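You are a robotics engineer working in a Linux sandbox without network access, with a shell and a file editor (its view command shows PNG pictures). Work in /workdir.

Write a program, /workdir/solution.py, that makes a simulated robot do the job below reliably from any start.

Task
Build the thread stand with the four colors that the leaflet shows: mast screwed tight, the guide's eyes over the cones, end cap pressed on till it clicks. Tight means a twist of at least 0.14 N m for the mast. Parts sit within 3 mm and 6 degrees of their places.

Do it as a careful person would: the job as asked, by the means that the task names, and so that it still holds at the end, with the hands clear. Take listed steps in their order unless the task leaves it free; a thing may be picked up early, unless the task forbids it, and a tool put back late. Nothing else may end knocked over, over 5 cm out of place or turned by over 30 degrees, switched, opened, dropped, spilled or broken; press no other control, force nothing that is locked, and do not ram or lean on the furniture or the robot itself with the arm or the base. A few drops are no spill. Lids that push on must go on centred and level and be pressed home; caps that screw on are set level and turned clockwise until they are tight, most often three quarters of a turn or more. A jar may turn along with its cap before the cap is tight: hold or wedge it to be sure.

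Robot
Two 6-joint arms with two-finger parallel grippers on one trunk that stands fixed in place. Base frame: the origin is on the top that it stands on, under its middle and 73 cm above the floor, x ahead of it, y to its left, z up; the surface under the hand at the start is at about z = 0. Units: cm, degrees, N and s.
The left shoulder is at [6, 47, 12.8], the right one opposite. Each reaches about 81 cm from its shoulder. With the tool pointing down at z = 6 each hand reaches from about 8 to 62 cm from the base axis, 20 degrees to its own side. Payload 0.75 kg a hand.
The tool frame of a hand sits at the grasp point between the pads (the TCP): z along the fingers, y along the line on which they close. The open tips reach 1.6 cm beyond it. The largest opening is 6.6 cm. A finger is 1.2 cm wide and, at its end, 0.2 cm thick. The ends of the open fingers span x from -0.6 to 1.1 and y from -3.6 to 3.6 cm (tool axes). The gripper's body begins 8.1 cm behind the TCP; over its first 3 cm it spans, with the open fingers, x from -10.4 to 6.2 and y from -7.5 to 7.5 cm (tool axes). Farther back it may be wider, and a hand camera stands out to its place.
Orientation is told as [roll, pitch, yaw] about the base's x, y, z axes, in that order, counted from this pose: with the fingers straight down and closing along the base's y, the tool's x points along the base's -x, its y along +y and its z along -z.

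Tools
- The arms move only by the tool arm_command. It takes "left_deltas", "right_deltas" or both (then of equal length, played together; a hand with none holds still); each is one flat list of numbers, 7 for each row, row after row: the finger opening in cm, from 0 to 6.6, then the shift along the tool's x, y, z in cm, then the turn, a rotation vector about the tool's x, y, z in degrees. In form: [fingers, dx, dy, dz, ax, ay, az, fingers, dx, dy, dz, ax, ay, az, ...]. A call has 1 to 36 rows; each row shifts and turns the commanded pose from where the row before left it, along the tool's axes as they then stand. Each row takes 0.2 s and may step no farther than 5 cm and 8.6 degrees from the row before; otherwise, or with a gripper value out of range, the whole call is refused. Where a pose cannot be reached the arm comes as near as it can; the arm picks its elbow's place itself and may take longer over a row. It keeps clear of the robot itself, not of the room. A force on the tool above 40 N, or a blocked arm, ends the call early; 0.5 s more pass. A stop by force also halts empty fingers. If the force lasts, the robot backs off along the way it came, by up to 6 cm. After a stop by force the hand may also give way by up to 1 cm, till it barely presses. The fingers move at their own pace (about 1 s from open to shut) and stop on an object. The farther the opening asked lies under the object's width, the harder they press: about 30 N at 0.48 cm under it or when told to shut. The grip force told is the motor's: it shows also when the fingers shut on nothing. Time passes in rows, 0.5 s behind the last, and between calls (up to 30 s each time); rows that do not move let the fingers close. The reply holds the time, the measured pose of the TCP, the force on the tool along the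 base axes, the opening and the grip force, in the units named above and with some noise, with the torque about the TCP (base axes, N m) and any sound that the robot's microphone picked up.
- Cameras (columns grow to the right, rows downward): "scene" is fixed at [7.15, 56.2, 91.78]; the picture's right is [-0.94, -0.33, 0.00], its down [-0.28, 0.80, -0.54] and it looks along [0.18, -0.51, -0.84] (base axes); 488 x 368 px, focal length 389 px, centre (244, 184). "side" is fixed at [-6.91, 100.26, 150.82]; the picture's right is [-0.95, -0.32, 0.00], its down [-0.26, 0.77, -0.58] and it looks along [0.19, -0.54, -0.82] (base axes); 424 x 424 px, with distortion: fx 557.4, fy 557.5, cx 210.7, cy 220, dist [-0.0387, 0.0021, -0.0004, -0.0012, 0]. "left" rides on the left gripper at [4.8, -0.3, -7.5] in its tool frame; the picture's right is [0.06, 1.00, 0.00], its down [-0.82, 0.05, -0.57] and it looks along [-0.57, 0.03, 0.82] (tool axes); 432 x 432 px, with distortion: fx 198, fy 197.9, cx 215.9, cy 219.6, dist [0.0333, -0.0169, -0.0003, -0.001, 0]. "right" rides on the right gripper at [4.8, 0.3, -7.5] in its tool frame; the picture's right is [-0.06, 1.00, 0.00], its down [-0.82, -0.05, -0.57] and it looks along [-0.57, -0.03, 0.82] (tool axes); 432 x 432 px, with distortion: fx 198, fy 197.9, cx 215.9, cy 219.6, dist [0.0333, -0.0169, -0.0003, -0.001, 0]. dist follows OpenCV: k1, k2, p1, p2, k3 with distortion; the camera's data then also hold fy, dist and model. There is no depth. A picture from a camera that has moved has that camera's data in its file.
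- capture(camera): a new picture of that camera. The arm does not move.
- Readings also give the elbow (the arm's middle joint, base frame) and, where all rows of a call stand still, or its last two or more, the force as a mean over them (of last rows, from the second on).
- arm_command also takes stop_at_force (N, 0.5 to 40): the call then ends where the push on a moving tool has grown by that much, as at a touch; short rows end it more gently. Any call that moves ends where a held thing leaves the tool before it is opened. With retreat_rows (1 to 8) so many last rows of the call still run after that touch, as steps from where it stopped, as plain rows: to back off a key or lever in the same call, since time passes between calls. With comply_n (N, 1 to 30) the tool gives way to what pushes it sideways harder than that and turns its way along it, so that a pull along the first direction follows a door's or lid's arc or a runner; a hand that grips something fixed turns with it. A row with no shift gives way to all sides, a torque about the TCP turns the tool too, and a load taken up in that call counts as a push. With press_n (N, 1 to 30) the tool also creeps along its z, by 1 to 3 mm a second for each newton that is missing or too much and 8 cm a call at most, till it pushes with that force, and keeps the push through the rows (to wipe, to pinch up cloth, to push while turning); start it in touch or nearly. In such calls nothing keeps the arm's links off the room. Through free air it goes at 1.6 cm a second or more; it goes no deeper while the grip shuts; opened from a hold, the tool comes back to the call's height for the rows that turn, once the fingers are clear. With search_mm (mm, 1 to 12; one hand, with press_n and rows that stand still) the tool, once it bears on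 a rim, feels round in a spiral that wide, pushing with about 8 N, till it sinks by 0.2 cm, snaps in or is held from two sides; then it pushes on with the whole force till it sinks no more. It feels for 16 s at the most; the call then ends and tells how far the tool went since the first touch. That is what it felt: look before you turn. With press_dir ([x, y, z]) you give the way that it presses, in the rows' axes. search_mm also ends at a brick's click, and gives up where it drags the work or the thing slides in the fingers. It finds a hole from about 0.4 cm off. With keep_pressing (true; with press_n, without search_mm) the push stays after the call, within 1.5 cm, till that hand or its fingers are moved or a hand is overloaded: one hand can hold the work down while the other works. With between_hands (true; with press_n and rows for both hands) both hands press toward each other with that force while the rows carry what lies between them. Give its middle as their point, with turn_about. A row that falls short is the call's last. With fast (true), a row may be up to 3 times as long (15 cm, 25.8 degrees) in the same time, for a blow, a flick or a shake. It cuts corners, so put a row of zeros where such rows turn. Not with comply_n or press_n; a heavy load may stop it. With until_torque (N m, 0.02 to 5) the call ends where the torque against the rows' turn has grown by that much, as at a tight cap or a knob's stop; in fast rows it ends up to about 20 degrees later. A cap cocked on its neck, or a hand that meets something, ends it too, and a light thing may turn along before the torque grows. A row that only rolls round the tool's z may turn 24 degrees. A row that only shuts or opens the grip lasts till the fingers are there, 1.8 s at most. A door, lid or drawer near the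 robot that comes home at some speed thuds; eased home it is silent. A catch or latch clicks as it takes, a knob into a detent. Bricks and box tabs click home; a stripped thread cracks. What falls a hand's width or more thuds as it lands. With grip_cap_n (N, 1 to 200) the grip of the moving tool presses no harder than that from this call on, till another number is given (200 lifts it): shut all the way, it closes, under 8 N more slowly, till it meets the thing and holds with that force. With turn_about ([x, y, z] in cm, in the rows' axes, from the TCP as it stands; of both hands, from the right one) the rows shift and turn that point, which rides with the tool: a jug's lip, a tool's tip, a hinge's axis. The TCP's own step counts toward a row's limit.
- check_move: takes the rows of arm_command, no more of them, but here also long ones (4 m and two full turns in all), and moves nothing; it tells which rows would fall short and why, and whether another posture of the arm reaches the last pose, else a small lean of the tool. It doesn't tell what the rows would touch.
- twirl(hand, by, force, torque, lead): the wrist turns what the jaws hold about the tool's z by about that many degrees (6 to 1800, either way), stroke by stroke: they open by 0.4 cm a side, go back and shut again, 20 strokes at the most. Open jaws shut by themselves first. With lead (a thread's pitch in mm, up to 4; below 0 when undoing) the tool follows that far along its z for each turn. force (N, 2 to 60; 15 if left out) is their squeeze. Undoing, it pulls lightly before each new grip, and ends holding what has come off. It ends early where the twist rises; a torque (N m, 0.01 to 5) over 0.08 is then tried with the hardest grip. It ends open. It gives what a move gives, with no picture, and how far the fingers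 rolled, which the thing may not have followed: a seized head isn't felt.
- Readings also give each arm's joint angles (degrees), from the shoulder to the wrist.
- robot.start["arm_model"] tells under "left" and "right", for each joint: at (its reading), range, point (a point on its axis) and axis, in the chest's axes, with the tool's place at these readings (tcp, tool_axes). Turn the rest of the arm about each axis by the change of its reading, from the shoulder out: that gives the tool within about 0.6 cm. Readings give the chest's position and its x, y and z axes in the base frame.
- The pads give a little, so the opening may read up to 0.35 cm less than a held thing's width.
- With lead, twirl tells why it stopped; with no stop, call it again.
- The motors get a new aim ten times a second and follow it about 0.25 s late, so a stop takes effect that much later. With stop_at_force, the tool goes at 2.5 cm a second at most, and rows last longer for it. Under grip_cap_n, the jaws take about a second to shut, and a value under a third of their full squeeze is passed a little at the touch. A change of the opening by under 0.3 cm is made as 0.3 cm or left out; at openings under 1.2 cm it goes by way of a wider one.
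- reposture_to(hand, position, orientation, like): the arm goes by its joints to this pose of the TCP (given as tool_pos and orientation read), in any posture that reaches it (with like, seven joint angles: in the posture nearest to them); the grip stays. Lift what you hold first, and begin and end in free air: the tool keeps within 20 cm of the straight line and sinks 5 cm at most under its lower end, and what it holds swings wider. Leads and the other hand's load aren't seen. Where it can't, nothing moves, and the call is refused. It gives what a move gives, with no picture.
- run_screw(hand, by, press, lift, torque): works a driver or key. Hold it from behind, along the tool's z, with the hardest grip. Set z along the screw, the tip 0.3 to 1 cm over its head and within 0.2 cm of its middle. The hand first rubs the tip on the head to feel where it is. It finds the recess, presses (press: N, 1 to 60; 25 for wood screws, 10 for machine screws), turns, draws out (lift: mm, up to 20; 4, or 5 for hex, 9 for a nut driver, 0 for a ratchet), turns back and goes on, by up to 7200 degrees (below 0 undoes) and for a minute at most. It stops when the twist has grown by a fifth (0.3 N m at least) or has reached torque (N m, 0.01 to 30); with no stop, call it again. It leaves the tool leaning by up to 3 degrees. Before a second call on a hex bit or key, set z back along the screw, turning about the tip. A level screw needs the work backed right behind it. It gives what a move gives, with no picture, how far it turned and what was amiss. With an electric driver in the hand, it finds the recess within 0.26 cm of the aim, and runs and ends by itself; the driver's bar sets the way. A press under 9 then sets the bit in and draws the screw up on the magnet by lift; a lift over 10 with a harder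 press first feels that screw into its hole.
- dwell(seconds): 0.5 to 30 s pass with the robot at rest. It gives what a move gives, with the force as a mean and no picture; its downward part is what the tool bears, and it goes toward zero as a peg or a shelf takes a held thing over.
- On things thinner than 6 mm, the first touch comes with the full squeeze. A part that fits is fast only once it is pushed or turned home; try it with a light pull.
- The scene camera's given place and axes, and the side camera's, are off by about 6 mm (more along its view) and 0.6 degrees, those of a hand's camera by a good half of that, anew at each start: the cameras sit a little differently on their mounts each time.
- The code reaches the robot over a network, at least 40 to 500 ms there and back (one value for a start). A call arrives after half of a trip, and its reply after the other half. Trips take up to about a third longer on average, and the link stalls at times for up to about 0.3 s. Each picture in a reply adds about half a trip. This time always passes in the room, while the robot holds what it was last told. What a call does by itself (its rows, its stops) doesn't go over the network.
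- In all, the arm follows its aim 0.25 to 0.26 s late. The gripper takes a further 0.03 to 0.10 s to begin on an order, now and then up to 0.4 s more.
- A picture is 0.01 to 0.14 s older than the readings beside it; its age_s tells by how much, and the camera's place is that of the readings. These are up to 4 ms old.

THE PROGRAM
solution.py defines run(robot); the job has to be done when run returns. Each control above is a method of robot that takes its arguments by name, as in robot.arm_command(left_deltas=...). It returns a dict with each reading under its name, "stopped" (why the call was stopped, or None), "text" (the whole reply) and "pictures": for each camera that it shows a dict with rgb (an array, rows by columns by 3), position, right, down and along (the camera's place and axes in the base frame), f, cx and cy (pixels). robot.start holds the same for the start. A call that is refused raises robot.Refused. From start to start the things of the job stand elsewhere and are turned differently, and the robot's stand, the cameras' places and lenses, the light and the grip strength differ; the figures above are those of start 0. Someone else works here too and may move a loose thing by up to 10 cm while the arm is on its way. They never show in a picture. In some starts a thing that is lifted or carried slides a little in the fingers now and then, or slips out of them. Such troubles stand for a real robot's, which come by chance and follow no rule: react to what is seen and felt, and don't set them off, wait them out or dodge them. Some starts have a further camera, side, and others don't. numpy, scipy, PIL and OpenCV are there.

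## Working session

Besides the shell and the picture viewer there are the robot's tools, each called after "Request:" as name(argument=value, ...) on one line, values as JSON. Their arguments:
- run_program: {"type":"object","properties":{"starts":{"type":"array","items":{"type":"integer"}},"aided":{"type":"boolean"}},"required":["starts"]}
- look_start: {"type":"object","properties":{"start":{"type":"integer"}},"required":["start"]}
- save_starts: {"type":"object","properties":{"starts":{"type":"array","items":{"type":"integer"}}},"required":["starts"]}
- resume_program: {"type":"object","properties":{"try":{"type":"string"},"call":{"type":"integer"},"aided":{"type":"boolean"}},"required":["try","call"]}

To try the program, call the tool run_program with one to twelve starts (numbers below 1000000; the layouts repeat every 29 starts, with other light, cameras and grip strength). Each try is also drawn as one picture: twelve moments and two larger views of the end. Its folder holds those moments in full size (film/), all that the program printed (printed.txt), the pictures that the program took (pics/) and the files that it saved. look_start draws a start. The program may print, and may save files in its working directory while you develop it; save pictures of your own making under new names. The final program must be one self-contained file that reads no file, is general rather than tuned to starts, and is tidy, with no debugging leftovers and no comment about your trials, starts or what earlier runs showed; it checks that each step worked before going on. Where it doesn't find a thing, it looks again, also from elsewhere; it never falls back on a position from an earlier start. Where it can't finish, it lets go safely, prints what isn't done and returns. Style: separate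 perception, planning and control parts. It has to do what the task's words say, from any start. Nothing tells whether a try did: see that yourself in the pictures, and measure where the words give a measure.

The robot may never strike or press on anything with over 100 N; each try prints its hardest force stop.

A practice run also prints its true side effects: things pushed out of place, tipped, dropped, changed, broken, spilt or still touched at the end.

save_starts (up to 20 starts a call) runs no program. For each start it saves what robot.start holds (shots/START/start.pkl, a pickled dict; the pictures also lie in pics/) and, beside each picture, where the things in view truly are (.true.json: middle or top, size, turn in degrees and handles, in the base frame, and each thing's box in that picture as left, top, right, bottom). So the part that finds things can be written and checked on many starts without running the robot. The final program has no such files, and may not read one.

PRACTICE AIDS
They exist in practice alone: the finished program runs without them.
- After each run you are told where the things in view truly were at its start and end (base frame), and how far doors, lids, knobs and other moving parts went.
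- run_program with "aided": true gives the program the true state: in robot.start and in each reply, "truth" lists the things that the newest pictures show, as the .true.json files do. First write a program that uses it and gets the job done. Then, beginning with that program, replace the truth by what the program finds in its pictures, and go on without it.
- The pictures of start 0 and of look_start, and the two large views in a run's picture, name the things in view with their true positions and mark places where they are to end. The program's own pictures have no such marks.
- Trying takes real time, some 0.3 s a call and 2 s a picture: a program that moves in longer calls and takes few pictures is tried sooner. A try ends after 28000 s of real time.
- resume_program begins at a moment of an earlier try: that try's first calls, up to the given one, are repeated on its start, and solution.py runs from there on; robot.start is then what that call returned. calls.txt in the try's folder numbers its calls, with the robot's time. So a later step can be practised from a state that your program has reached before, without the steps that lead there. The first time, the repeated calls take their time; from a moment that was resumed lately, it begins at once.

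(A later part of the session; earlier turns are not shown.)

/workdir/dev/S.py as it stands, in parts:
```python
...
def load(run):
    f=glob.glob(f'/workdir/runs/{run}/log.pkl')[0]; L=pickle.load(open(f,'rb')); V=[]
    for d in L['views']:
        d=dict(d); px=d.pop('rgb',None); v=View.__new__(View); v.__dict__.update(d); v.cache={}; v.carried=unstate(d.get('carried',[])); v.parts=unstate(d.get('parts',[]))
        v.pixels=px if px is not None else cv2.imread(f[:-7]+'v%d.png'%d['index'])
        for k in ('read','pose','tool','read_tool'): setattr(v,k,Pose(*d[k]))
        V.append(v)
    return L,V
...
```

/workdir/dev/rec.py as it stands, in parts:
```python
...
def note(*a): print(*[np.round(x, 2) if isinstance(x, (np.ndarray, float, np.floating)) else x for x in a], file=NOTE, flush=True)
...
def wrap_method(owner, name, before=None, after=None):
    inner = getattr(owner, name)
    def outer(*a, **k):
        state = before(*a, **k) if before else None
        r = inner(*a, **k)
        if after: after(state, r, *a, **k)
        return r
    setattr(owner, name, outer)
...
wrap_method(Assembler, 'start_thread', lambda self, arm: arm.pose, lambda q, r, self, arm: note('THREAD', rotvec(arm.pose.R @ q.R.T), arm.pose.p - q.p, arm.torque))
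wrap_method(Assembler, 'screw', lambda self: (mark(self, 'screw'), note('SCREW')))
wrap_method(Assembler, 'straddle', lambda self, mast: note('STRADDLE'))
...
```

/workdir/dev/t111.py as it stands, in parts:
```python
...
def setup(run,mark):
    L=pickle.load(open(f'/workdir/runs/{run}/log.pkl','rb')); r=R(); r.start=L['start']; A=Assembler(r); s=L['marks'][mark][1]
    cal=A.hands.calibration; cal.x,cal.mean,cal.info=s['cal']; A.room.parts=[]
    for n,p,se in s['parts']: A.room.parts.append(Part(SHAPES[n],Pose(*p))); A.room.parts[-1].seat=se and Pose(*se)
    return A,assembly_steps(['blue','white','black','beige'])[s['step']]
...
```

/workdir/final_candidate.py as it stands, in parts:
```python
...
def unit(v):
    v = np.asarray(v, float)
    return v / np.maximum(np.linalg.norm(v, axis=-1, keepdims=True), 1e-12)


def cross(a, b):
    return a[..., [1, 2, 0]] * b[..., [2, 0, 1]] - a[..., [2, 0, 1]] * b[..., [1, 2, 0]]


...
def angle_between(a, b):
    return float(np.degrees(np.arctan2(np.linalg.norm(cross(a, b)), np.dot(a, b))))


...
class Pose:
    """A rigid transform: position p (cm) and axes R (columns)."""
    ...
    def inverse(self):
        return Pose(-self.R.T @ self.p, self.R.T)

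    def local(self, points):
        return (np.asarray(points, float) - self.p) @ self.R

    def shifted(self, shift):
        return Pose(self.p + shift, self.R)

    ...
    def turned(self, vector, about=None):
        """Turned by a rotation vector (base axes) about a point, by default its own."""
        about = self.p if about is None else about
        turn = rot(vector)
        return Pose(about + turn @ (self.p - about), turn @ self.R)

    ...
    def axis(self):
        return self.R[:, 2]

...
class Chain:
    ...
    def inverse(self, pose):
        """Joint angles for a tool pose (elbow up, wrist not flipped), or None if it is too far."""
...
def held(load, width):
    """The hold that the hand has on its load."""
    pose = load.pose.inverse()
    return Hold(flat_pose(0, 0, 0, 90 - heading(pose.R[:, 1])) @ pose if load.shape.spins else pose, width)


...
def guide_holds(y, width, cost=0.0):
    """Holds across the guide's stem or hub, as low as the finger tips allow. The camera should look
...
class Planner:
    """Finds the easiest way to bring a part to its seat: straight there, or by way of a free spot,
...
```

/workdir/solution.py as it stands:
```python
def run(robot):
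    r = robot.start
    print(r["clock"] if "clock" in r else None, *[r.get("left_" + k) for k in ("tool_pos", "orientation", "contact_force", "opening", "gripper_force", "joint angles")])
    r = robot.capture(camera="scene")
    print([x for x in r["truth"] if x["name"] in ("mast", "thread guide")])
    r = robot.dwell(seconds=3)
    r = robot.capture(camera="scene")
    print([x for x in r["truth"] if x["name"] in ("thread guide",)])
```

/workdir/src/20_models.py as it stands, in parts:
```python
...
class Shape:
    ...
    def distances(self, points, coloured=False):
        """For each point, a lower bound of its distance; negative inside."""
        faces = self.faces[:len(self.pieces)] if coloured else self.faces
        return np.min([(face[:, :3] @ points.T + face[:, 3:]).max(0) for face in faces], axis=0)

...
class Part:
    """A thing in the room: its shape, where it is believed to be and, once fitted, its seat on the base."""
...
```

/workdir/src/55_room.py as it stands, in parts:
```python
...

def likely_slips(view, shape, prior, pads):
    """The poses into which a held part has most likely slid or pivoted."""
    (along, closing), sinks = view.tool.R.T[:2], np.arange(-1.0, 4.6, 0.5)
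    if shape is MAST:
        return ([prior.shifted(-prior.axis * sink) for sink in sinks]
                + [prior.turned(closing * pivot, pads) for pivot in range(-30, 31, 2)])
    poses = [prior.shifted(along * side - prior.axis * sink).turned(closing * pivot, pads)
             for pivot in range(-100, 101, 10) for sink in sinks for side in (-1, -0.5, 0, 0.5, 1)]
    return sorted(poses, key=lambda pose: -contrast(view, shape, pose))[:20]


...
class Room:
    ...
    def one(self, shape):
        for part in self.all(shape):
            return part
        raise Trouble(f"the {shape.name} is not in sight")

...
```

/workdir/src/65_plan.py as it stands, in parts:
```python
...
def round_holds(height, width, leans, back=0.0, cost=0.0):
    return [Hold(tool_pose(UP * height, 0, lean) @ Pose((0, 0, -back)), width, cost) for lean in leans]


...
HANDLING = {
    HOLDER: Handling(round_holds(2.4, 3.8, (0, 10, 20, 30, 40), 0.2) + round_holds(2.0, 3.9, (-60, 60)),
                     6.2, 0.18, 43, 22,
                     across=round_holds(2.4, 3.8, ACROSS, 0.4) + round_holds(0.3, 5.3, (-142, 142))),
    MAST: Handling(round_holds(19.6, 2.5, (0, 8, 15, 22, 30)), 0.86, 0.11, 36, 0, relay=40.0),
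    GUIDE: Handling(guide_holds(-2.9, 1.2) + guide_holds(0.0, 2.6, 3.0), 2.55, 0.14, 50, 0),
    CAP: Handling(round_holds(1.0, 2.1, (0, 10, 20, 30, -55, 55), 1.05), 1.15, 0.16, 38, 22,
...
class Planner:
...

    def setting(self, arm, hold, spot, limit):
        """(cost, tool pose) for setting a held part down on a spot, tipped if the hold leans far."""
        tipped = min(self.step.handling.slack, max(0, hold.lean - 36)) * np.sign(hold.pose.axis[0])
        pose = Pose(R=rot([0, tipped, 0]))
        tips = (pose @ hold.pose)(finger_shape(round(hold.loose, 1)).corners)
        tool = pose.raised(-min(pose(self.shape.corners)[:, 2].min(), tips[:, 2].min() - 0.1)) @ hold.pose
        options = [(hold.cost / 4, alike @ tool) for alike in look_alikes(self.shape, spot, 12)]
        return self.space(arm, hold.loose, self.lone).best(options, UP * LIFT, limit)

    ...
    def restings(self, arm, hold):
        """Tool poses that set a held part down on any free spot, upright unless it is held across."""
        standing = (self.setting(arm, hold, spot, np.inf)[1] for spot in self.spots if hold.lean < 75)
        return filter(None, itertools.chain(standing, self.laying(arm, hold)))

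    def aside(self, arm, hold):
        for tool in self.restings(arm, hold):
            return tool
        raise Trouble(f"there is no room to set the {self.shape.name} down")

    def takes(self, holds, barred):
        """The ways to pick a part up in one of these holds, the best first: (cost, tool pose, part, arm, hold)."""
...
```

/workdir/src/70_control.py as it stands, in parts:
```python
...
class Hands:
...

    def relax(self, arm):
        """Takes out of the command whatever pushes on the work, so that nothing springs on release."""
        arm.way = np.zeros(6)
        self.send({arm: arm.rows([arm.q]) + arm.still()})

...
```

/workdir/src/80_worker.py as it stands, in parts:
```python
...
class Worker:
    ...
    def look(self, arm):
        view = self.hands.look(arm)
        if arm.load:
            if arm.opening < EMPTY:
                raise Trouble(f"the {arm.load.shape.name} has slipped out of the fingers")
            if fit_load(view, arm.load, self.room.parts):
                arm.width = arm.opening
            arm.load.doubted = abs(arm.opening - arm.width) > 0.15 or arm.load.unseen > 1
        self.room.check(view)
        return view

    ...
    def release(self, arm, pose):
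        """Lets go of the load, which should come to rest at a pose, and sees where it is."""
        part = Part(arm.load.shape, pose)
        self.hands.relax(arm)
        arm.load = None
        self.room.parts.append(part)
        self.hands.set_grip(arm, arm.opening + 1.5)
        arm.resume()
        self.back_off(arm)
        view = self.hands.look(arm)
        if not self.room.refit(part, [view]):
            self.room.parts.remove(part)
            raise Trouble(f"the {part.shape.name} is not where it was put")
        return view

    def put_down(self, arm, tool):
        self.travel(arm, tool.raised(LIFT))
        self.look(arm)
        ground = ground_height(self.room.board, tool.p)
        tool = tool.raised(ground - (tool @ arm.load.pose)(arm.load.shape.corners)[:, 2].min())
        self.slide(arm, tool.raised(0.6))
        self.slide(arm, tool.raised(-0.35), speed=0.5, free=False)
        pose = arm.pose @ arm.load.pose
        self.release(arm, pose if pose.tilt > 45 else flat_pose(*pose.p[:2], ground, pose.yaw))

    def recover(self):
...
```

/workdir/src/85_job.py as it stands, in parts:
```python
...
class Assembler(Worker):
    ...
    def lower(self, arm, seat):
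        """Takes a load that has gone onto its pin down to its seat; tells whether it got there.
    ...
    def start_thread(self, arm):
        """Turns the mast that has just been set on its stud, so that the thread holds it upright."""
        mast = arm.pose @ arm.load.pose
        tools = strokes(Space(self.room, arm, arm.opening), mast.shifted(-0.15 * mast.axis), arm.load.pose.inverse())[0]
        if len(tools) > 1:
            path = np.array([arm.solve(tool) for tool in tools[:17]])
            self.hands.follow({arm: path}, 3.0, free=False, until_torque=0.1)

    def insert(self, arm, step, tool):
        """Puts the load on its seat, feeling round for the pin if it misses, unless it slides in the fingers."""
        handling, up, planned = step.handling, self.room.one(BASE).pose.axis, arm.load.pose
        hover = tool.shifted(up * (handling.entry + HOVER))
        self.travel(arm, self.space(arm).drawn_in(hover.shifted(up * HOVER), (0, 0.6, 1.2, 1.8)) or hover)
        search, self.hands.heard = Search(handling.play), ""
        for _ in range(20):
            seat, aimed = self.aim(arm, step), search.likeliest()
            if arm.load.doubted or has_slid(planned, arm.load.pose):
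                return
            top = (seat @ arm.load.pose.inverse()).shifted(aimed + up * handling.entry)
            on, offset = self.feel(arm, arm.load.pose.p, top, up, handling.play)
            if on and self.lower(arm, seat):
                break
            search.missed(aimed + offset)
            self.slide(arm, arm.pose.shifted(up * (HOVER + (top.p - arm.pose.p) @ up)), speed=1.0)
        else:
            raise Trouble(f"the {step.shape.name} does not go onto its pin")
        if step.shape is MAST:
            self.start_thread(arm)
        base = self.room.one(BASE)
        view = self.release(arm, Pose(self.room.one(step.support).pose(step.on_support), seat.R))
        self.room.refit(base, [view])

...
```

```bash
cd /workdir && cat src/00_head.py src/20_models.py src/60_space.py; cat dev/build.py dev/dry.py dev/sum.sh dev/show.sh; ls runs | tail -30
```

```text
"""Builds the four-cone thread stand that the leaflet shows."""
import functools
import itertools

import cv2
import numpy as np
from scipy import ndimage
from scipy.sparse.csgraph import dijkstra
from scipy.spatial import ConvexHull
from scipy.spatial.transform import Rotation


class Trouble(Exception):
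    """A step that did not work out."""


class Blocked(Trouble):
    """A move for which there is no free way."""
# ======================================================================================
# What the parts and the hands look like (cm, each in its own frame, z up from its foot)
# ======================================================================================
def ring(radius, z, x=0.0, y=0.0, count=40):
    angles = np.arange(count) * 2 * np.pi / count
    return np.stack([x + radius * np.cos(angles), y + radius * np.sin(angles), np.full(count, z)], 1)


def lathe(*profile, x=0.0, y=0.0):
    """Points of a convex body of revolution, from (radius, z) pairs."""
    return np.vstack([ring(radius, z, x, y) for radius, z in profile])


def block(xs, ys, zs):
    return np.array(list(itertools.product(xs, ys, zs)), float)


def surface(pieces):
    """Points spread over convex pieces, under a centimetre apart."""
    points = []
    for piece in pieces:
        for triangle in piece[ConvexHull(piece).simplices]:
            n = int(np.ptp(triangle, axis=0).max() / 0.5) + 1
            a, b = np.triu_indices(n + 1)
            points.append(np.stack([a, b - a, n - b], 1) @ triangle / n)
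    points = np.vstack(points)
    return points[np.unique(np.round(points / 0.8), axis=0, return_index=True)[1]]


class Shape:
    """Convex pieces whose outline shows in some materials, and holes (rim, the way it faces).
    `plain` pieces have no colour of their own, at most telling `rims` or, from close by, `wires`; `shiny`
    ones show part of their outline; `bulk` only takes up room. `rests` are the tilts at which the thing
    can lie on level ground."""

    def __init__(self, name, pieces, materials=(), holes=(), plain=(), rims=(), wires=(), shiny=(), bulk=(),
                 rests=(0,), spins=False):
        self.name, self.pieces, self.materials, self.plain = name, list(pieces), tuple(materials), [*plain, *shiny]
        self.holes, self.rims, self.wires, self.shiny = list(holes), list(rims), list(wires), list(shiny)
        self.rests, self.spins = rests, spins
        self.solids = self.pieces + self.plain + list(bulk)
        self.corners = np.vstack(self.solids)
        self.middle = (self.corners.min(0) + self.corners.max(0)) / 2

    def faces(self):
        return [np.unique(ConvexHull(piece).equations.round(3), axis=0) for piece in self.solids]

    def cloud(self):
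        return surface(self.solids)

    def skin(self):
        """Points on the coloured surface."""
        return surface(self.pieces)

    def distances(self, points, coloured=False):
        """For each point, a lower bound of its distance; negative inside."""
        faces = self.faces[:len(self.pieces)] if coloured else self.faces
        return np.min([(face[:, :3] @ points.T + face[:, 3:]).max(0) for face in faces], axis=0)

    def distance(self, points):
        """The least of these distances, up to 6 cm."""
        near = ((points > self.corners.min(0) - 6) & (points < self.corners.max(0) + 6)).all(1)
        return self.distances(points[near]).min(initial=6.0)


FINGER_SECTIONS = [(1.6, -0.65, 0.65, 0.25), (-1.5, -0.95, 1.2, 1.3), (-4.5, -1.5, 1.9, 2.8), (-8.1, -2.0, 2.4, 4.2)]
FULL_OPENING = 6.6
PAD = block((-0.6, 0.0, 0.6), (0.0,), np.arange(-1.6, 1.7, 0.4))


@functools.lru_cache(maxsize=None)
def finger_shape(opening):
    """The two fingers and their carriages in the tool's frame."""
    blade = np.vstack([block((x0, x1), (0.0, thick), (z,)) for z, x0, x1, thick in FINGER_SECTIONS])
    carriage = block((-1.0, 2.95), (1.3, 3.1), (-8.1, -5.0))
    return Shape("fingers", [(piece + [0, opening / 2, 0]) * [1, side, 1]
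                             for piece in (blade, carriage) for side in (-1, 1)])


HAND_BODY = Shape("hand", [block((-3.5, 3.5), (-7.5, 7.5), (-12.5, -8.1)),
                           block((-10.5, 0.0), (-2.8, 2.8), (-14.0, -8.1)),
                           block((0.0, 6.3), (-2.5, 2.5), (-11.0, -7.0)),
                           block((-3.8, 3.8), (-3.8, 3.8), (-23.0, -12.0))])
TRUNK = Shape("trunk", [lathe((6.0, 0.0), (6.0, 4.0)), lathe((4.0, 4.0), (3.0, 13.0), (1.0, 40.0))])
ARM_FOOT = lathe(*((8.3, z) for z in (-11, -8, -5, -2, 1)))  # points that a hand must keep off, from its shoulder

PLATE_TOP = 1.5
PINS = np.array([(u, -2.55, PLATE_TOP) for u in (-11.25, -3.75, 3.75, 11.25)])
PIN_LENGTH = 6.3
BOSS = np.array([0.0, 3.75, 2.5])
STUD_LENGTH = 1.7
PLAIN_PATCHES = BOSS + [(-4.0, -1.05, 0), (4.0, -1.05, 0), (0, -3.15, 0), (0, 4.55, 0)]
PLATE_CORNERS = [(13.65, -4.55), (13.65, -0.05), (2.73, 4.52)]
PLATE = np.vstack([lathe((1.35, 0.5), (1.35, PLATE_TOP), x=side * x, y=y)
                   for x, y in PLATE_CORNERS for side in (-1, 1)])
BASE = Shape("base", [PLATE, lathe((1.3, PLATE_TOP), (1.3, BOSS[2]), y=BOSS[1])], ("slate", "black"),
             plain=[lathe((0.4, BOSS[2]), (0.4, BOSS[2] + STUD_LENGTH), y=BOSS[1])],
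             shiny=[lathe((0.29, 0.0), (0.29, PIN_LENGTH - 0.25), (0.2, PIN_LENGTH)) + pin for pin in PINS],
             bulk=[block((-12, 12), (-4, 0), (0, 0.5))])

HOLDER_FLANGE = 0.4
HOLDER = Shape("cone holder", [lathe((2.64, 0.0), (2.64, HOLDER_FLANGE)),
                               lathe((2.05, HOLDER_FLANGE), (1.63, 3.55), (1.37, 4.1))],
               ("yellow",), [(ring(0.32, 4.1), UP), (ring(0.32, 0.0), -UP)], rests=(0, 108, 180), spins=True)

THREAD_COLOURS = ("blue", "white", "black", "beige", "red")
CONES = {colour: Shape(colour + " cone", [lathe((2.8, 1.03), (1.86, 9.8))], (colour,), [(ring(0.69, 11.0), UP)],
                       plain=[lathe((2.3, 0.0), (2.2, 1.03)), lathe((1.31, 9.8), (1.19, 11.0))],
                       rests=(0, 96), spins=True) for colour in THREAD_COLOURS}

SOCKET_HEIGHT, COLLAR = 1.9, (18.25, 19.95)
MAST_LENGTH = 22.5
MAST_STARTED, MAST_SEATED = 0.84, 0.3  # its foot over the boss, at the thread's start and end
MAST = Shape("mast", [lathe((1.25, COLLAR[0]), (1.25, COLLAR[1]))], ("black", "slate"),
             plain=[lathe((0.9, 0.0), (0.9, SOCKET_HEIGHT)), lathe((0.45, SOCKET_HEIGHT), (0.45, COLLAR[0])),
                    lathe((0.4, COLLAR[1]), (0.4, MAST_LENGTH))],
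             rims=[(ring(0.9, SOCKET_HEIGHT), UP), (ring(1.27, COLLAR[1] - 0.02), UP)], spins=True)
PEG_BLOCK_TOP = 1.6
PEG_BLOCK = Shape("peg block", [block((-3.0, 3.0), (-3.0, 3.0), (PEG_BLOCK_TOP - 0.01, PEG_BLOCK_TOP))], ("beige",),
                  bulk=[block((-3.0, 3.0), (-3.0, 3.0), (0.0, PEG_BLOCK_TOP))])

HUB_HEIGHT = 1.4
EYES = [(x, -6.04) for x in (-11.3, -3.8, 3.8, 11.3)]
GUIDE = Shape("thread guide",
              [block((-1.3, 1.3), (-1.3, 1.3), (0.0, HUB_HEIGHT)), block((-0.6, 0.6), (-4.9, 0.0), (0.1, 1.3)),
               np.vstack([block((-11.95, 11.95), (-5.4, -4.4), (0.1, 1.3)),
                          block((-11.95, 11.95), (-5.3, -4.5), (0.0, 1.4))])],
              ("white", "slate"), [(ring(0.46, HUB_HEIGHT), UP)],
              plain=[lathe((0.7, 0.6), (0.7, 0.85), x=x, y=y) for x, y in EYES],
              wires=[ring(radius, 0.76, x, y) for x, y in EYES for radius in (0.52, 0.69)])

CAP_HEIGHT = 2.0
CAP = Shape("end cap", [lathe((1.1, 0.0), (1.1, 1.65), (0.75, 1.86), (0.2, CAP_HEIGHT))], ("black", "slate"),
            rests=(0, 90, 180), spins=True)


def on_leaflet(spots, lift=0.0):
    """Points of the leaning sheet, from (right, up) places on it."""
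    right, up = np.moveaxis(np.asarray(spots, float), -1, 0)
    return np.stack([0.5 * up - lift, -right, 0.866 * up], -1)


# The leaflet is known by its two dark drawings of the base. Each cone is drawn in its step and
# in the finished stand, in the order of PINS; bare paper lies beside each drawing.
LEAFLET_PLATES = [[(1.33, 1.85), (1.33, 5.6), (8.3, 8.53), (11.78, 8.53), (18.7, 5.6), (18.7, 1.85)],
                  [(-19.63, 22.0), (-18.9, 23.1), (-13.85, 23.15), (-10.66, 21.83), (-10.66, 21.1), (-11.3, 20.46)]]
LEAFLET = Shape("leaflet", [np.vstack([on_leaflet(plate), on_leaflet(plate, 0.02)]) for plate in LEAFLET_PLATES],
                ("black", "slate"),
                bulk=[np.vstack([block((0.0, 19.8), (-21, 21), (0.0,)), on_leaflet([(-21, 30.6), (21, 30.6)])])])
LEAFLET_CONES = [[(1.99, 24.05), (-12.87, 4.7)], [(3.97, 23.76), (-11.05, 4.4)],
                 [(16.12, 24.05), (-9.24, 4.07)], [(18.2, 23.65), (-7.48, 3.8)]]
LEAFLET_PAPER = [[(6.5, 24.0), (-15.0, 5.0)], [(6.5, 24.0), (-11.5, 7.2)],
                 [(13.0, 25.8), (-7.5, 7.0)], [(13.0, 25.8), (-5.0, 4.5)]]


class Part:
    """A thing in the room: its shape, where it is believed to be and, once fitted, its seat on the base."""

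    def __init__(self, shape, pose):
        self.shape, self.pose, self.seat = shape, pose, None
        self.doubted = self.screwed = False
        self.unseen = 0  # looks in a row that did not show it in the fingers

    @property
    def middle(self):
        return self.pose(self.shape.middle)
# ======================================================================================
# Planning: postures and free paths
# ======================================================================================
EASY_POSTURE = np.array([[-150, 150], [-95, 64], [20, 170], [-130, 130], [14, 118], [-165, 165]])
POSTURE_MARGIN = np.array([6, 6, 12, 6, 6, 6])
BACK_OFF = 6.0
CLEARANCE = 0.8  # of a hand at work


def segment_distance(points, a, b):
    along = np.clip((points - a) @ (b - a) / ((b - a) @ (b - a)), 0, 1)
    return np.linalg.norm(points - a - along[:, None] * (b - a), axis=1).min(initial=99.0)


def strain(q):
    """How awkward a posture is: a stretched elbow, a twisted or straight wrist and joints near their limits."""
    spare = np.minimum(q - EASY_POSTURE[:, 0], EASY_POSTURE[:, 1] - q) / POSTURE_MARGIN
    return ((max(0, 45 - q[2]) / 10) ** 2 + (q[3] / 45) ** 2 + (max(0, 30 - q[4]) / 8) ** 2 + (q[5] / 110) ** 2
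            + 16 * max(0, 1 - spare.min()) ** 2)


def joint_distance(a, b):
    """About how far, in cm, the hand goes between two postures."""
    return np.abs((b - a) * [0.9, 0.9, 0.7, 0.35, 0.4, 0.25]).max(-1)


def joint_path(corners):
    steps = [np.linspace(a, b, int(joint_distance(a, b) / 1.2) + 2)[1:] for a, b in zip(corners, corners[1:])]
    return np.vstack([corners[0]] + steps)


def joint_steps(path, parts):
    """A path with each of its steps cut into parts."""
    return np.vstack([np.linspace(a, b, parts, endpoint=False) for a, b in zip(path, path[1:])])


class Space:
    """The room as one arm meets it, with what that arm carries."""

    def __init__(self, room, arm, opening, load=None, ignore=None, extra=()):
        self.arm, self.board, self.load, self.leaflets = arm, room.board, load, room.all(LEAFLET)
        clouds = [part.pose(part.shape.cloud) for part in room.others(ignore) if part.shape is not LEAFLET]
        points = np.vstack([TRUNK.cloud[::3], *extra, *clouds])
        self.obstacles, self.tall = np.vstack([points, ARM_FOOT + arm.chain.shoulder]), points[points[:, 2] > 9]
        self.fingers = finger_shape(round(opening, 1))

    def posture(self, pose):
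        """Joint angles for a tool pose, or None where it isn't in easy reach."""
        q = self.arm.solve(pose)
        if q is None or (q < EASY_POSTURE[:, 0]).any() or (q > EASY_POSTURE[:, 1]).any():
            return None
        return q

    def gap(self, q, low=False):
        """The least distance of arm and load from anything. If `low`, the fingers may skim what is under them."""
        tool, joints = self.arm.place(q)
        body, fingers = tool(HAND_BODY.corners), tool(self.fingers.corners)
        hand = np.vstack([body, fingers])
        local = tool.local(self.obstacles)
        skim = (fingers[:, 2] - ground_height(self.board, fingers)).min()
        beside = local[self.obstacles[:, 2] > fingers[:, 2].min() - 0.1] if low else local
        gaps = [HAND_BODY.distance(local), self.fingers.distance(beside) + 0.6 * low,
                (body[:, 2] - ground_height(self.board, body)).min(), 6.0 if low and skim > 0 else skim,
                flat_distance(tool.p, joints[1]) - 12, ([68, 88] - np.abs(hand[:, :2])).min(),
                segment_distance(self.tall, joints[3], joints[4]) - 4.5,
                segment_distance(self.tall, joints[2], joints[3]) - 3.5,
                segment_distance(self.tall, joints[1], joints[2]) - 3.5]
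        if self.load:
            pose = tool @ self.load.pose
            corners = pose(self.load.shape.corners[::4])
            hand = np.vstack([hand, corners])
            gaps += [self.load.shape.distance(pose.local(self.obstacles)),
                     (corners[:, 2] - ground_height(self.board, corners)).min()]
        return min(gaps + [LEAFLET.distance(leaflet.pose.local(hand)) - 0.5 for leaflet in self.leaflets])

    def backed(self, pose, distance=BACK_OFF):
        """A tool pose drawn back along the fingers, leaning outward as far as it takes to reach it; or None."""
        back = pose @ Pose((0, 0, -distance))
        outward = cross(unit((pose.p - self.arm.chain.shoulder) * [1, 1, 0]), UP)
        options = (back.turned(outward * lean) for lean in range(0, 21, 4))
        return next((option for option in options if self.posture(option) is not None), None)

    def best(self, options, rise, limit=np.inf, clearance=CLEARANCE):
        """Of (cost, tool pose) options to work at and `rise` (a vector) above, the least awkward: (cost, pose)."""
        rated = []
        for cost, pose in options:
            top = self.posture(pose.shifted(rise))
            q = None if top is None else self.posture(pose)
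            if q is not None:
                rated.append((cost + max(strain(q), strain(top)), pose, q, top))
        best = (limit, None)
        for cost, pose, q, top in sorted(rated, key=lambda option: option[0]):
            if cost >= best[0]:
                break
            gap = self.gap(q, low=True)
            back = self.backed(pose) if gap > clearance else None
            if back:
                gap = min([gap] + [self.gap(way, low=True) for way in (top, (q + top) / 2, self.posture(back))])
                if gap > clearance and cost + max(0, 3 - gap) ** 2 < best[0]:
                    best = (cost + max(0, 3 - gap) ** 2, pose)
        return best if best[1] else (np.inf, None)

    def drawn_in(self, pose, distances):
        """A tool pose drawn toward the shoulder by the first of these distances that brings it in reach; or None."""
        inward = unit((self.arm.chain.shoulder - pose.p) * [1, 1, 0])
        options = (pose.shifted(inward * distance) for distance in distances)
        return next((option for option in options if self.posture(option) is not None), None)

    def _waypoints(self, start, goal):
        """Postures over both ends and scattered about the way between them."""
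        poses = [self.drawn_in(self.arm.place(end)[0].raised(height), range(0, 18, 3))
                 for end in (start, goal) for height in (4, 8, 13, 19, 26)]
        chance = np.random.default_rng(0)
        for share in np.linspace(0, 1, 90):
            pose = self.arm.place(start + share * (goal - start))[0]
            if self.load is not None and self.load.shape in (MAST, GUIDE):
                pose = Pose(pose.p, swing((pose @ self.load.pose).axis, UP) @ pose.R)
            poses.append(pose.shifted(chance.uniform((-18, -18, -2), (18, 18, 14))))
        return [q for q in map(self.posture, filter(None, poses)) if q is not None]

    def route(self, start, goal, clearance):
        """A short path between two postures that keeps a clearance, less only near its ends; or None."""
        ends = [min(clearance, self.gap(q)) - 0.15 for q in (start, goal)]

        def clear(q):
            ramps = (end + 0.1 * clearance * max(0, joint_distance(at, q) - 5) for end, at in zip(ends, (start, goal)))
            return self.gap(q) >= min(clearance, *ramps)

        def free(a, b):
            return all(clear(q) for q in np.random.default_rng(0).permutation(joint_path([a, b])))

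        if free(start, goal):
            return joint_path([start, goal])
        nodes = np.array([start, goal] + [q for q in self._waypoints(start, goal) if clear(q)])
        lengths, checked = joint_distance(nodes[:, None], nodes[None]) + 6.0, set()
        while True:
            before, order = dijkstra(lengths, indices=1, return_predecessors=True)[1], [0]
            if before[0] < 0:
                return None
            while order[-1] != 1:
                order.append(before[order[-1]])
            for a, b in zip(order, order[1:]):
                if (a, b) not in checked and not free(nodes[a], nodes[b]):
                    lengths[a, b] = lengths[b, a] = 0
                    break
                checked.add((a, b))
            else:
                return joint_path(nodes[order])
import glob,sys,pickle,base64
def text(extra=(),pre=''):
    t='\n\n'.join(open(f).read().rstrip('\n')+'\n' for f in sorted(glob.glob('/workdir/src/*.py'))+list(extra)).replace('\n\n\n\n','\n\n\n')
    return t+pre
if __name__=='__main__':
    a=sys.argv[1:]; pre=''
    if a and a[0]=='--state':
        run,name,*at=a[1].split(':'); a=a[2:]
        L=pickle.load(open(glob.glob(f'/workdir/runs/{run}/log.pkl')[0],'rb')); n,s=L['marks'][name]
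        if at: n=int(at[0]); s['recover']=True
        pre='\nimport base64\nRESUME=(%d,%r,pickle.loads(base64.b64decode(%r)))\n'%(n,name,base64.b64encode(pickle.dumps(s)).decode()); print('resume call',n, list(L['marks']))
    open('/workdir/solution.py','w').write(text(a,pre))
"""Kinematic dry run of the planning on all layouts."""
from t17 import *
import traceback
KN={'cone stand base':BASE,'cone holder':HOLDER,'mast':MAST,'peg block':PEG_BLOCK,'end cap':CAP,'thread guide':GUIDE,'leaflet':LEAFLET,**{c+' thread cone':CONES[c] for c in THREAD_COLOURS}}
def parts_of(s):
    T=truth(s); out=[]; tb=[t for t in T if t['name']=='green work board'][0]
    for t in T:
        sh=KN.get(t['name'])
        if sh is None: continue
        x,y,z=t['centre']; z0=t['foot_top_z'][0]; tilt=t.get('tilt',0)
        if sh is LEAFLET: p=flat_pose(x,y,0,t['yaw']+90)@Pose((-9.9,0,0))
        elif sh is BASE:
            p=flat_pose(x,y,.9,t['yaw']); p=p.turned([0,-tilt,0],np.array([21,y,.9])); p=p.shifted(np.r_[(np.array([x,y,z])-p(sh.middle))[:2],0])
        elif sh is GUIDE: p=flat_pose(x,y,z0,t['yaw'])@Pose((0,2.85,0))
        elif sh is PEG_BLOCK: p=flat_pose(x,y,z0,t['yaw'])
        elif tilt>45:
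            p=Pose(R=rot(UP*(AZ+(94 if sh is CAP else -81)))@rot([0,tilt,0])); g=.9*(abs(y-tb['centre'][1])<45 and abs(x-34.5)<13.5); p=p.shifted(np.array([x,y,0])-p(sh.middle)*[1,1,0]); p=p.raised(g-p(sh.corners)[:,2].min())
        elif tilt>0:
            p=Pose(R=rot([-tilt*np.sign(y),0,0])); p=p.shifted(np.array([x,y,z])-p(sh.middle))
        else: p=flat_pose(x,y,z0)
        out.append(Part(sh,p))
    return tb['centre'],out
class Robot: pass
class DryHands(Hands):
    def send(self,rows,**o): return False
    def follow(self,paths,speed=3.5,free=True,**o):
        for a,p in paths.items():
            self.rows+=len(a.paced(p,speed))+3; a.read_q=p[-1]-self.calibration.offsets(a.hand,p[-1]); a.opening=a.grip or a.opening
            if a.load and a.load.shape in(MAST,GUIDE):
                t=max((a.place(q)[0]@a.load.pose).tilt for q in p)
                if t>15: log.append('tilt%d'%t)
        if 'until_torque' in o: self.turn+=1; return self.turn>2
    def set_grip(self,a,o,**k): a.grip=o; a.opening=o or self.w
class V: pass
Hands.look=lambda self,a: (lambda v:(setattr(v,"tool",a.pose),v)[1])(V())
class Dry(Assembler):
    def look(self,a): v=V(); v.tool=a.pose; return v
    def pick(self,part,arm,hold,tool,lift):
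        self.hands.w=hold.width; log.append('%s%d'%(arm.hand[0].upper(),hold.lean)+('h' if part.shape is GUIDE and hold.width>2 else 'b' if part.shape is GUIDE and hold.width<1 else '')); super().pick(part,arm,hold,tool,lift)
    def insert(self,arm,step,tool):
        q=arm.solve(tool.raised(step.handling.entry+HOVER)); c=Planner(self.room,self.arms,step).fitting(arm,held(arm.load,arm.width))[0]
        if c>6: log.append('(c%d e%d)'%(c,q[2]))
        super().insert(arm,step,tool)
    def put_down(self,arm,tool): log.append('>(%d,%d)'%tuple(tool.p[:2])); super().put_down(arm,tool)
    def press_cap(self):
        a,h=touching_plan(self.room,self.arms,self.room.one(CAP),DOME_HOLDS); log.append('dome%s%d/e%d'%(a.hand[0],h.lean,a.solve(self.room.one(CAP).pose@h.pose)[2]))
        try: super().press_cap()
        except Trouble as t:
            if 'click' not in str(t): raise
        self.hands.heard='snap'
    def tighten(self,arm,path): log.append('screw %s%d/%d'%(arm.hand[0].upper(),angle_between(arm.pose.axis,-self.room.one(BASE).pose.axis),10*len(path))); return True
    def inspect(self,part):
        arm=min(self.arms,key=lambda arm:flat_distance(arm.chain.shoulder,part.middle)); self.park(self.hands.other(arm)); arm.grip=6.6
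        P=side_views(self.space(arm),part.middle); log.append('i%d'%len(P))
        for p in P: self.travel(arm,p)
    def start_thread(self,arm): q=arm.pose; super().start_thread(arm); self.hands.turn=0; log.append('t%d'%np.linalg.norm(rotvec(q.R.T@arm.pose.R)))
    def lower(self,arm,seat):
        super().lower(arm,seat); self.slide(arm,seat@arm.load.pose.inverse()); return True
    def screw(self): self.hands.w=2.5; super().screw()
    def align_guide(self): a,h=touching_plan(self.room,self.arms,self.room.one(GUIDE),BAR_HOLDS); log.append('bar%s%d'%(a.hand[0],h.lean)); super().align_guide()
Room.refit=lambda *a:True
import S
S.peeks=lambda *a:[np.zeros(3)]
_route=Space.route
def route(self,a,b,c):
    r=_route(self,a,b,c)
    if r is None: log.append('!%.0f'%c)
    return r
Space.route=route
AZ=0
if __name__=='__main__':
  for s in [int(a) for a in sys.argv[1:]] or [s for s in range(29) if s!=22]:
    r=Robot(); r.start=pickle.load(open(f'/workdir/shots/{s}/start.pkl','rb')); log=[]; t0=time.time()
    d=Dry(r); H=d.hands; H.__class__=DryHands; H.rows=0; H.turn=0; b,d.room.parts=parts_of(s); H.calibration.x[-3:]=b[0],b[1],0
    for a in d.arms: a.read_q=a.solve(mirrored(a,OUTER_SURVEY[-1],d.board_shift()))
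    try:
        for st in assembly_steps(['blue','white','black','beige']):
            log.append('|'+{HOLDER:'',MAST:'M ',GUIDE:'G ',CAP:'C '}.get(st.shape,'c')); d.do(st)
        d.clear_hands(None)
    except Trouble as e: log.append('TROUBLE '+str(e))
    print(s,'%.0fs/%.0fs'%(time.time()-t0,H.rows*.2),''.join(l if l[0] in '|>' or l[0] in 'LR' else ' '+l for l in log),flush=True)
#!/bin/bash
for d in /workdir/runs/$1_start*; do echo -n "$(basename $d) "; grep -h "^STEP\|^FEEL\|^LOWER\|TROUBLE\|TIGHTEN\|PRESS\|PUTDOWN\|CRASH" $d/note.txt | awk '/^STEP/{printf " |%s:",$2;next} /^FEEL/{printf "%s",($2=="True"?"+":"-");next} /^LOWER/{printf "%s",($2=="True"?"":"L");next} /^PUTDOWN/{printf ">";next} /^TROUBLE/{printf "!";next} {printf "%s%s",substr($1,1,1),substr($2,1,1)}'; echo " $(grep -h CALLS $d/note.txt)"; grep -h "TROUBLE\|REFUSED" $d/note.txt | cut -c1-110 | sed "s/'outer', //g" | uniq -c | head -8; done
#!/bin/bash
# show.sh RUN from to [width]
awk -v a="^STEP $2 " -v b="^STEP $3 " '$0~a{p=1} $0~b{p=0} p' /workdir/runs/$1/note.txt | grep -v "^   [a-z]\|^ travelled\|^ settled\|^TEXT stopped" | awk '/^SURVEY/{s=1;print} /^STOCK/{s=0} !s' | cut -c1-${4:-160}
053_start23
053_start25
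053_start4
053_start5
053_start9
054_start4
055_start5
056_start11
057_start23
058_start170
058_start171
058_start172
058_start173
058_start174
058_start175
058_start176
058_start177
058_start178
058_start179
058_start180
059_start170
059_start179
060_start170
061_start170
062_start170
063_start170
064_start179
065_start179
066_start179
067_start179
```

```bash
cd /workdir && sed -n 1,80p src/10_geometry.py; cat dev/t131.py; cat dev/t111.py; cat dev/only.py dev/drop.py
```

```text
# ======================================================================================
# Geometry
# ======================================================================================
UP = np.array([0.0, 0.0, 1.0])
TOOL_DOWN = np.diag([-1.0, 1.0, -1.0])


def unit(v):
    v = np.asarray(v, float)
    return v / np.maximum(np.linalg.norm(v, axis=-1, keepdims=True), 1e-12)


def cross(a, b):
    return a[..., [1, 2, 0]] * b[..., [2, 0, 1]] - a[..., [2, 0, 1]] * b[..., [1, 2, 0]]


def rot(vector):
    """Rotation matrix of a rotation vector in degrees."""
    return cv2.Rodrigues(np.radians(np.asarray(vector, float)))[0]


def rotvec(matrix):
    """Rotation vector, in degrees, of a rotation matrix."""
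    return np.degrees(Rotation.from_matrix(matrix).as_rotvec())


def angle_between(a, b):
    return float(np.degrees(np.arctan2(np.linalg.norm(cross(a, b)), np.dot(a, b))))


def angle_about(axis, a, b):
    """The signed angle from a to b, seen along an axis."""
    return float(np.degrees(np.arctan2(axis @ cross(a, b), a @ b - (a @ axis) * (b @ axis))))


def swing(a, b):
    """The smallest rotation that takes direction a to direction b."""
    axis = cross(unit(a), unit(b))
    if np.linalg.norm(axis) < 1e-9:
        axis = cross(unit(a), unit([0.6, 0.8, 0.1]))
    return rot(unit(axis) * angle_between(a, b))


def heading(v):
    return float(np.degrees(np.arctan2(v[1], v[0])))


def wrap(angle):
    return (angle + 180.0) % 360.0 - 180.0


def flat_distance(a, b):
    return float(np.hypot(a[0] - b[0], a[1] - b[1]))


class Pose:
    """A rigid transform: position p (cm) and axes R (columns)."""

    def __init__(self, p=(0.0, 0.0, 0.0), R=None):
        self.p = np.array(p, float)
        self.R = np.eye(3) if R is None else np.array(R, float)

    def __matmul__(self, other):
        return Pose(self.p + self.R @ other.p, self.R @ other.R)

    def __call__(self, points):
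        return np.asarray(points, float) @ self.R.T + self.p

    def inverse(self):
        return Pose(-self.R.T @ self.p, self.R.T)

    def local(self, points):
        return (np.asarray(points, float) - self.p) @ self.R

    def shifted(self, shift):
        return Pose(self.p + shift, self.R)

    def raised(self, height):
        return Pose(self.p + UP * height, self.R)

from t122 import *
def pitch(pose): return np.degrees(np.arctan2(pose.axis[0],-pose.axis[2]))
v=view(411); h=[h for h in guide_holds(-2.9,1.2) if abs(h.lean-20)<1 and v.pose.local((v.tool@h.pose.inverse())([0,-4.9,0]))[1]<v.pose.local((v.tool@h.pose.inverse()).p)[1]]
h=[x for x in h if pitch(x.pose.inverse())>0][0]
load=Part(GUIDE,h.pose.inverse()); ims=[]
for n in (411,414,416,418,420,429,432,434,436,438):
    v=view(n); t=time.time(); ok=fit_load(v,load,[]); print(n,ok,'pitch %.1f'%pitch(load.pose),load.pose.local([0,0,1.1]),'tilt %.1f'%(v.tool@load.pose).tilt,np.sum(GUIDE.distances(load.pose.local(PAD))<0))
    g=v.carried; v.carried=[]; ims.append(overlay(v,g,1,1.0)[100:330])
cv2.imwrite('/workdir/v/m.png',cv2.resize(np.vstack([np.hstack(ims[i:i+3]) for i in (0,3,6)]),None,fx=1.3,fy=1.3))
from S import *
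class R: pass
def setup(run,mark):
    L=pickle.load(open(f'/workdir/runs/{run}/log.pkl','rb')); r=R(); r.start=L['start']; A=Assembler(r); s=L['marks'][mark][1]
    cal=A.hands.calibration; cal.x,cal.mean,cal.info=s['cal']; A.room.parts=[]
    for n,p,se in s['parts']: A.room.parts.append(Part(SHAPES[n],Pose(*p))); A.room.parts[-1].seat=se and Pose(*se)
    return A,assembly_steps(['blue','white','black','beige'])[s['step']]
def lying(p,tilt,az): return Pose(p,rot(UP*az)@rot([0,tilt,0]))
if __name__=='__main__':
  for run,pose in (('050_start162',lying((25.33,-52.73,2.9),96,-16)),('050_start159',lying((11.98,-9.25,2.83),96,166))):
    A,step=setup(run,'step6'); part=A.room.one(step.shape); part.pose=pose; P=Planner(A.room,A.arms,step)
    for arm in A.arms:
        for hold in step.handling.holds[4:]+round_holds(6,4.5,(-110,-96,-80,-65,65,80,96,110)):
            tools=[a@hold.pose for a in look_alikes(step.shape,pose)]
            tools=[t for t in tools if abs(t.R[2,1])<.1 and t.axis[2]<-.6]
            sp=P.space(arm,hold.wide,part)
            for t in tools:
                q=arm.solve(t)
                if q is not None: print(run,arm.hand,'%.0f'%(hold.lean*np.sign(hold.pose.axis[0])),q.round(0),sp.posture(t) is not None,'gap %.1f'%sp.gap(q,True),'cost %.1f'%P.taking(arm,hold,pose,part)[0], 'fit %.1f'%P.fitting(arm,hold)[0])
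  print(A.arms[0].chain.limits)
def assembly_steps(colours, _all=assembly_steps):
    return _all(colours)[:1]
def clear_hands(self, step): pass
Assembler.clear_hands = clear_hands
DROPS = {}
_init = Assembler.__init__
def _init2(self, robot):
    _init(self, robot)
    rng = np.random.default_rng(int(abs(sum(robot.start['left_tool_pos'] + robot.start['right_tool_pos'])) * 1000))
    for k in (rng.integers(0, 4), rng.integers(0, 4), rng.integers(4, 8), rng.integers(4, 8), rng.choice([9, 9, 10, 10, 10])):
        DROPS[int(k)] = rng.uniform(0.1, 0.8)
    note('DROPS', DROPS)
Assembler.__init__ = _init2
_follow = Hands.follow
def _follow2(self, paths, speed=3.5, free=True, **o):
    arm = next(iter(paths))
    if arm.load and speed in (3.6, 2.2) and REC.get('step') in DROPS and len(paths[arm]) > 6:
        path = paths[arm]; n = max(2, int(DROPS.pop(REC['step']) * len(path)))
        _follow(self, {arm: path[:n]}, speed)
        note('DROP', arm.load.shape.name, pp(arm.pose @ arm.load.pose))
        self.set_grip(arm, arm.opening + 1.5); self.set_grip(arm, 0)
        raise Trouble('dropped on purpose')
    return _follow(self, paths, speed, free, **o)
Hands.follow = _follow2
_persist0 = Assembler.persist
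def _persist2(self, step, troubles):
    try: _persist0(self, step, troubles)
    except Trouble:
        if step.index >= 8: raise
        print('SKIPPED', step.index); self.recover()
Assembler.persist = _persist2
```

```bash
cd /workdir && cp -r src src_old_067 && python3 - <<'E'
import re
def sub(f,a,b):
    t=open(f).read(); assert t.count(a)==1,(f,a,t.count(a)); open(f,'w').write(t.replace(a,b))
# relax
sub('src/70_control.py','''    def relax(self, arm):
        """Takes out of the command whatever pushes on the work, so that nothing springs on release."""
        arm.way = np.zeros(6)
''','''    def relax(self, arm, low=False):
        """Takes out of the command whatever pushes on the work, so that nothing springs on release.
        If `low`, shoulder and elbow are left at the low end of their play, so that the hand can't rise."""
        arm.way = np.array([0.0, 1.0, 1.0, 0.0, 0.0, 0.0]) * low
''')
sub('src/80_worker.py','''        part = Part(arm.load.shape, pose)
        self.hands.relax(arm)
        arm.load = None
''','''        part, arm.load = Part(arm.load.shape, pose), None
''')
sub('src/80_worker.py','''        pose = arm.pose @ arm.load.pose
        self.release(''','''        pose = arm.pose @ arm.load.pose
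        self.hands.relax(arm)
        self.release(''')
sub('src/80_worker.py','''abs(arm.opening - arm.width) > 0.15 or arm.load.unseen > 1
''','''abs(arm.opening - arm.width) > 0.15 or arm.load.unseen > 1 or barely_held(arm.load)
''')
sub('src/55_room.py','''def likely_slips(''','''def barely_held(load):
    """Whether the guide has slid so far that only a corner of the pads is left on it."""
    return load.shape is GUIDE and np.sum(GUIDE.distances(load.pose.local(PAD)) < 0) <= 3


def likely_slips(''')
sub('src/85_job.py','''    def insert(self, arm, step, tool):''','''    def ease(self, arm, seat):
        """Readies a lowered load for letting go; tells whether it is still on its pin."""
        is_mast = arm.load.shape is MAST
        if is_mast:
            self.start_thread(arm)
        self.hands.relax(arm, low=is_mast)
        return not is_mast or seat.local(arm.pose(arm.load.pose.p))[2] < 0.7 * HANDLING[MAST].entry

    def insert(self, arm, step, tool):''')
sub('src/85_job.py','''            if on and self.lower(arm, seat):
''','''            if on and self.lower(arm, seat) and self.ease(arm, seat):
''')
sub('src/85_job.py','''        if step.shape is MAST:
            self.start_thread(arm)
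        base = self.room.one(BASE)
        view = self.release(''','''        base = self.room.one(BASE)
        view = self.release(''')
sub('src/65_plan.py','2.55, 0.14, 50, 0),','2.55, 0.14, 50, 45),')
sub('src/65_plan.py','''    def setting(self, arm, hold, spot, limit):
        """(cost, tool pose) for setting a held part down on a spot, tipped if the hold leans far."""
        tipped = min(self.step.handling.slack, max(0, hold.lean - 36)) * np.sign(hold.pose.axis[0])
        pose = Pose(R=rot([0, tipped, 0]))
''','''    def setting(self, arm, hold, spot, limit, slack=None):
        """(cost, tool pose) for setting a held part down on a spot, tipped by up to a slack if the hold leans far."""
        tipped = np.clip(hold.lean - 36, 0, slack or self.step.handling.slack)
        pose = Pose(R=rot(tipped * unit(cross(UP, hold.pose.axis))))
''')
sub('src/65_plan.py','''    def aside(self, arm, hold):
        for tool in self.restings(arm, hold):
            return tool
''','''    def aside(self, arm, hold):
        """A tool pose that sets a held part down out of the way; failing all else, just as it hangs."""
        hanging = (self.setting(arm, hold, spot, np.inf, slack=180)[1] for spot in self.spots)
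        for tool in itertools.chain(self.restings(arm, hold), filter(None, hanging)):
            return tool
''')
E
cd dev && cat S.py | head -20 && OMP_NUM_THREADS=1 python3 - <<'E'
from S import *
for lean in (-60,40,50,60):
    h=round_holds(2,3,(lean,))[0]
    t=np.clip(h.lean-36,0,22)
    a=rot([0,t*np.sign(h.pose.axis[0]),0]); b=rot(t*unit(cross(UP,h.pose.axis)))
    print(lean,np.abs(a-b).max(), angle_between(b@h.pose.axis,-UP))
E
```

```text
import sys,glob,pickle,time; sys.path.insert(0,'/workdir/dev')
for _f in sorted(glob.glob('/workdir/src/*.py')): exec(compile(open(_f).read(),_f,'exec'))
from grid import grid
np.set_printoptions(suppress=True,linewidth=200,precision=2)
def rpose(st,h): return Pose(st[h+'_tool_pos'],Rotation.from_euler('xyz',st[h+'_orientation'],degrees=True).as_matrix()@TOOL_DOWN)
def probe_views(run):
    L=pickle.load(open(run+'/log.pkl','rb')); st=L[0]['r']; ch={h:Chain(st,h) for h in('left','right')}; V=[]
    for e in L:
        if e['kind']=='cap' and e['c'] in ch:
            h=e['c']; v=View(e['r']['pictures'][h],h,np.array(e['state'][h+'_joint angles'])[Chain.JOINTS],rpose(e['state'],h),e['state'][h+'_opening']); v.balance(np.ones(3)); V.append(v)
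    return ch,V

def shot_views(s):
    st=pickle.load(open(f'/workdir/shots/{s}/start.pkl','rb')); ch={h:Chain(st,h) for h in('left','right')}; V=[]
    for h in ch:
        v=View(st['pictures'][h],h,np.array(st[h+'_joint angles'])[Chain.JOINTS],rpose(st,h),st[h+'_opening']); v.balance(np.ones(3)); V.append(v)
    return ch,V
def bgr(v,sc=1,gain=1):
    im=np.clip(v.colour*gain,0,255).astype(np.uint8)[:,:,::-1].copy()
    return im if sc==1 else cv2.resize(im,None,fx=sc,fy=sc,interpolation=cv2.INTER_CUBIC)
-60 0.0 37.99999999999999
40 0.0 36.0
50 0.0 36.0
60 0.0 37.99999999999999
```

```bash
cd /workdir/dev && cat > t140.py <<'E'
from t111 import *
A,step=setup('059_start179','step9')
g=A.room.one(GUIDE); A.room.parts.remove(g)
for arm in A.arms:
  for base in (guide_holds(-2.9,1.2)[6],guide_holds(-2.9,1.2)[12]):
    out=[]
    for pivot in (-90,-70,-50,-30,30,50,70,90):
        load=Part(GUIDE,base.pose.inverse().shifted([0,0,.7]).turned([0,pivot,0],np.array([0,0,1.2])))
        hold=held(load,1.2); t=time.time()
        try: tool=Planner(A.room,A.arms,step).aside(arm,hold); out.append('%d:l%d t%d %.0fs'%(pivot,hold.lean,(tool@load.pose).tilt,time.time()-t))
        except Trouble as e: out.append('%d:l%d NONE'%(pivot,hold.lean))
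    print(arm.hand,'%.0f'%base.lean,out,flush=True)
E
OMP_NUM_THREADS=1 timeout 550 python3 t140.py
```

```text
left 20 ['-90:l70 t34 1s', '-70:l49 t13 0s', '-50:l29 t0 0s', '-30:l9 t0 0s', '30:l49 t13 0s', '50:l70 t34 0s', '70:l90 t54 0s', '90:l110 t74 0s']
left 10 ['-90:l100 t64 0s', '-70:l80 t44 0s', '-50:l59 t24 0s', '-30:l39 t3 0s', '30:l19 t0 0s', '50:l40 t4 0s', '70:l59 t24 0s', '90:l80 t44 0s']
right 20 ['-90:l70 t34 0s', '-70:l49 t13 0s', '-50:l29 t0 0s', '-30:l9 t0 0s', '30:l49 t13 0s', '50:l70 t34 0s', '70:l90 t54 0s', '90:l110 t74 0s']
right 10 ['-90:l100 t64 0s', '-70:l80 t44 0s', '-50:l59 t24 0s', '-30:l39 t3 0s', '30:l19 t0 0s', '50:l40 t4 0s', '70:l59 t23 0s', '90:l80 t44 0s']
```

```bash
cd /workdir/dev && (OMP_NUM_THREADS=1 timeout 550 python3 dry.py 0 5 25 19 > /tmp/d1.txt 2>&1 &) ; OMP_NUM_THREADS=1 timeout 550 python3 dry.py 3 7 16 28; sleep 20; cat /tmp/d1.txt
```

```text
3 19s/416s |L0|L0|L0|L20|cR20|cR0|cR52>(13,-31)R0|cR0|M L22 t50 screw R0/320|G R0>(37,-20)R29h (c7 e36) tilt17|C  i3L29 domer10/e45 barr0
7 29s/407s |L20|L0|L0|L0|cR0|cR0|cR0|cR10|M L8 !4 t80 screw R0/320|G L10>(31,32)L29 (c7 e39)|C  i3L20 domer10/e55 barl0
16 23s/413s |L0|L0|L0|L20|cR29|cR10|cR0|cR0|M L14 t70 screw L21/170|G L10h>(34,30)L29 (c7 e43) tilt37|C  i3L55>(13,-13) !4 i3L20 domel20/e43 barr0
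28 18s/396s |L0|L0|L0|L20|cR0>(13,5)L0|cR10|cR0|cR0|M L14 t70 screw L21/170|G L10h>(34,30)L29 (c6 e43) tilt37|C  i3L20 domel20/e43 barr0
0 20s/394s |L10|L0|L0|L10|cR0|cR0|cR10|cR0>(13,-10)L10|M L0 !4 t159 screw L0/320|G L10|C  i3L0 domel10/e61 barl0
5 19s/401s |L20|L0|L10|L10|cR0|cR0|cR20 (c6 e53)|cR0>(13,5)L0|M L0 t149 screw L0/320|G L10>(31,31)L20|C  i3L10 domel10/e46 barl0
25 16s/394s |L0|L0|L10|L10>(16,-10)R0|cR20|cR0|cR0|cR0|M L22 t40 screw R15/180|G R0>(34,-41)R20 tilt23|C  i3L29 domer20/e48 barl0
19 19s/402s |L10|L0|L0|L0|cR0|cR0|cR10|cR10>(13,9)L0|M L0 t149 screw L0/320|G L10>(37,28)L10|C  i3L10 domel10/e55 barr0
```

```bash
cd /workdir && python3 - <<'E'
t=open('dev/rec.py').read()
t=t.replace("wrap_method(Assembler, 'screw',","wrap_method(Assembler, 'ease', after=lambda _, r, self, arm, seat: note('EASE', r, seat.local(arm.pose(arm.load.pose.p)), 'F', arm.force, 'elbow', arm.q[2]))\nwrap_method(Assembler, 'screw',",1)
open('dev/rec.py','w').write(t)
E
awk 'length>120{print FILENAME": "FNR}' src/*.py; python3 dev/build.py dev/rec.py && python3 -m py_compile solution.py
```

```text
(no output)
```

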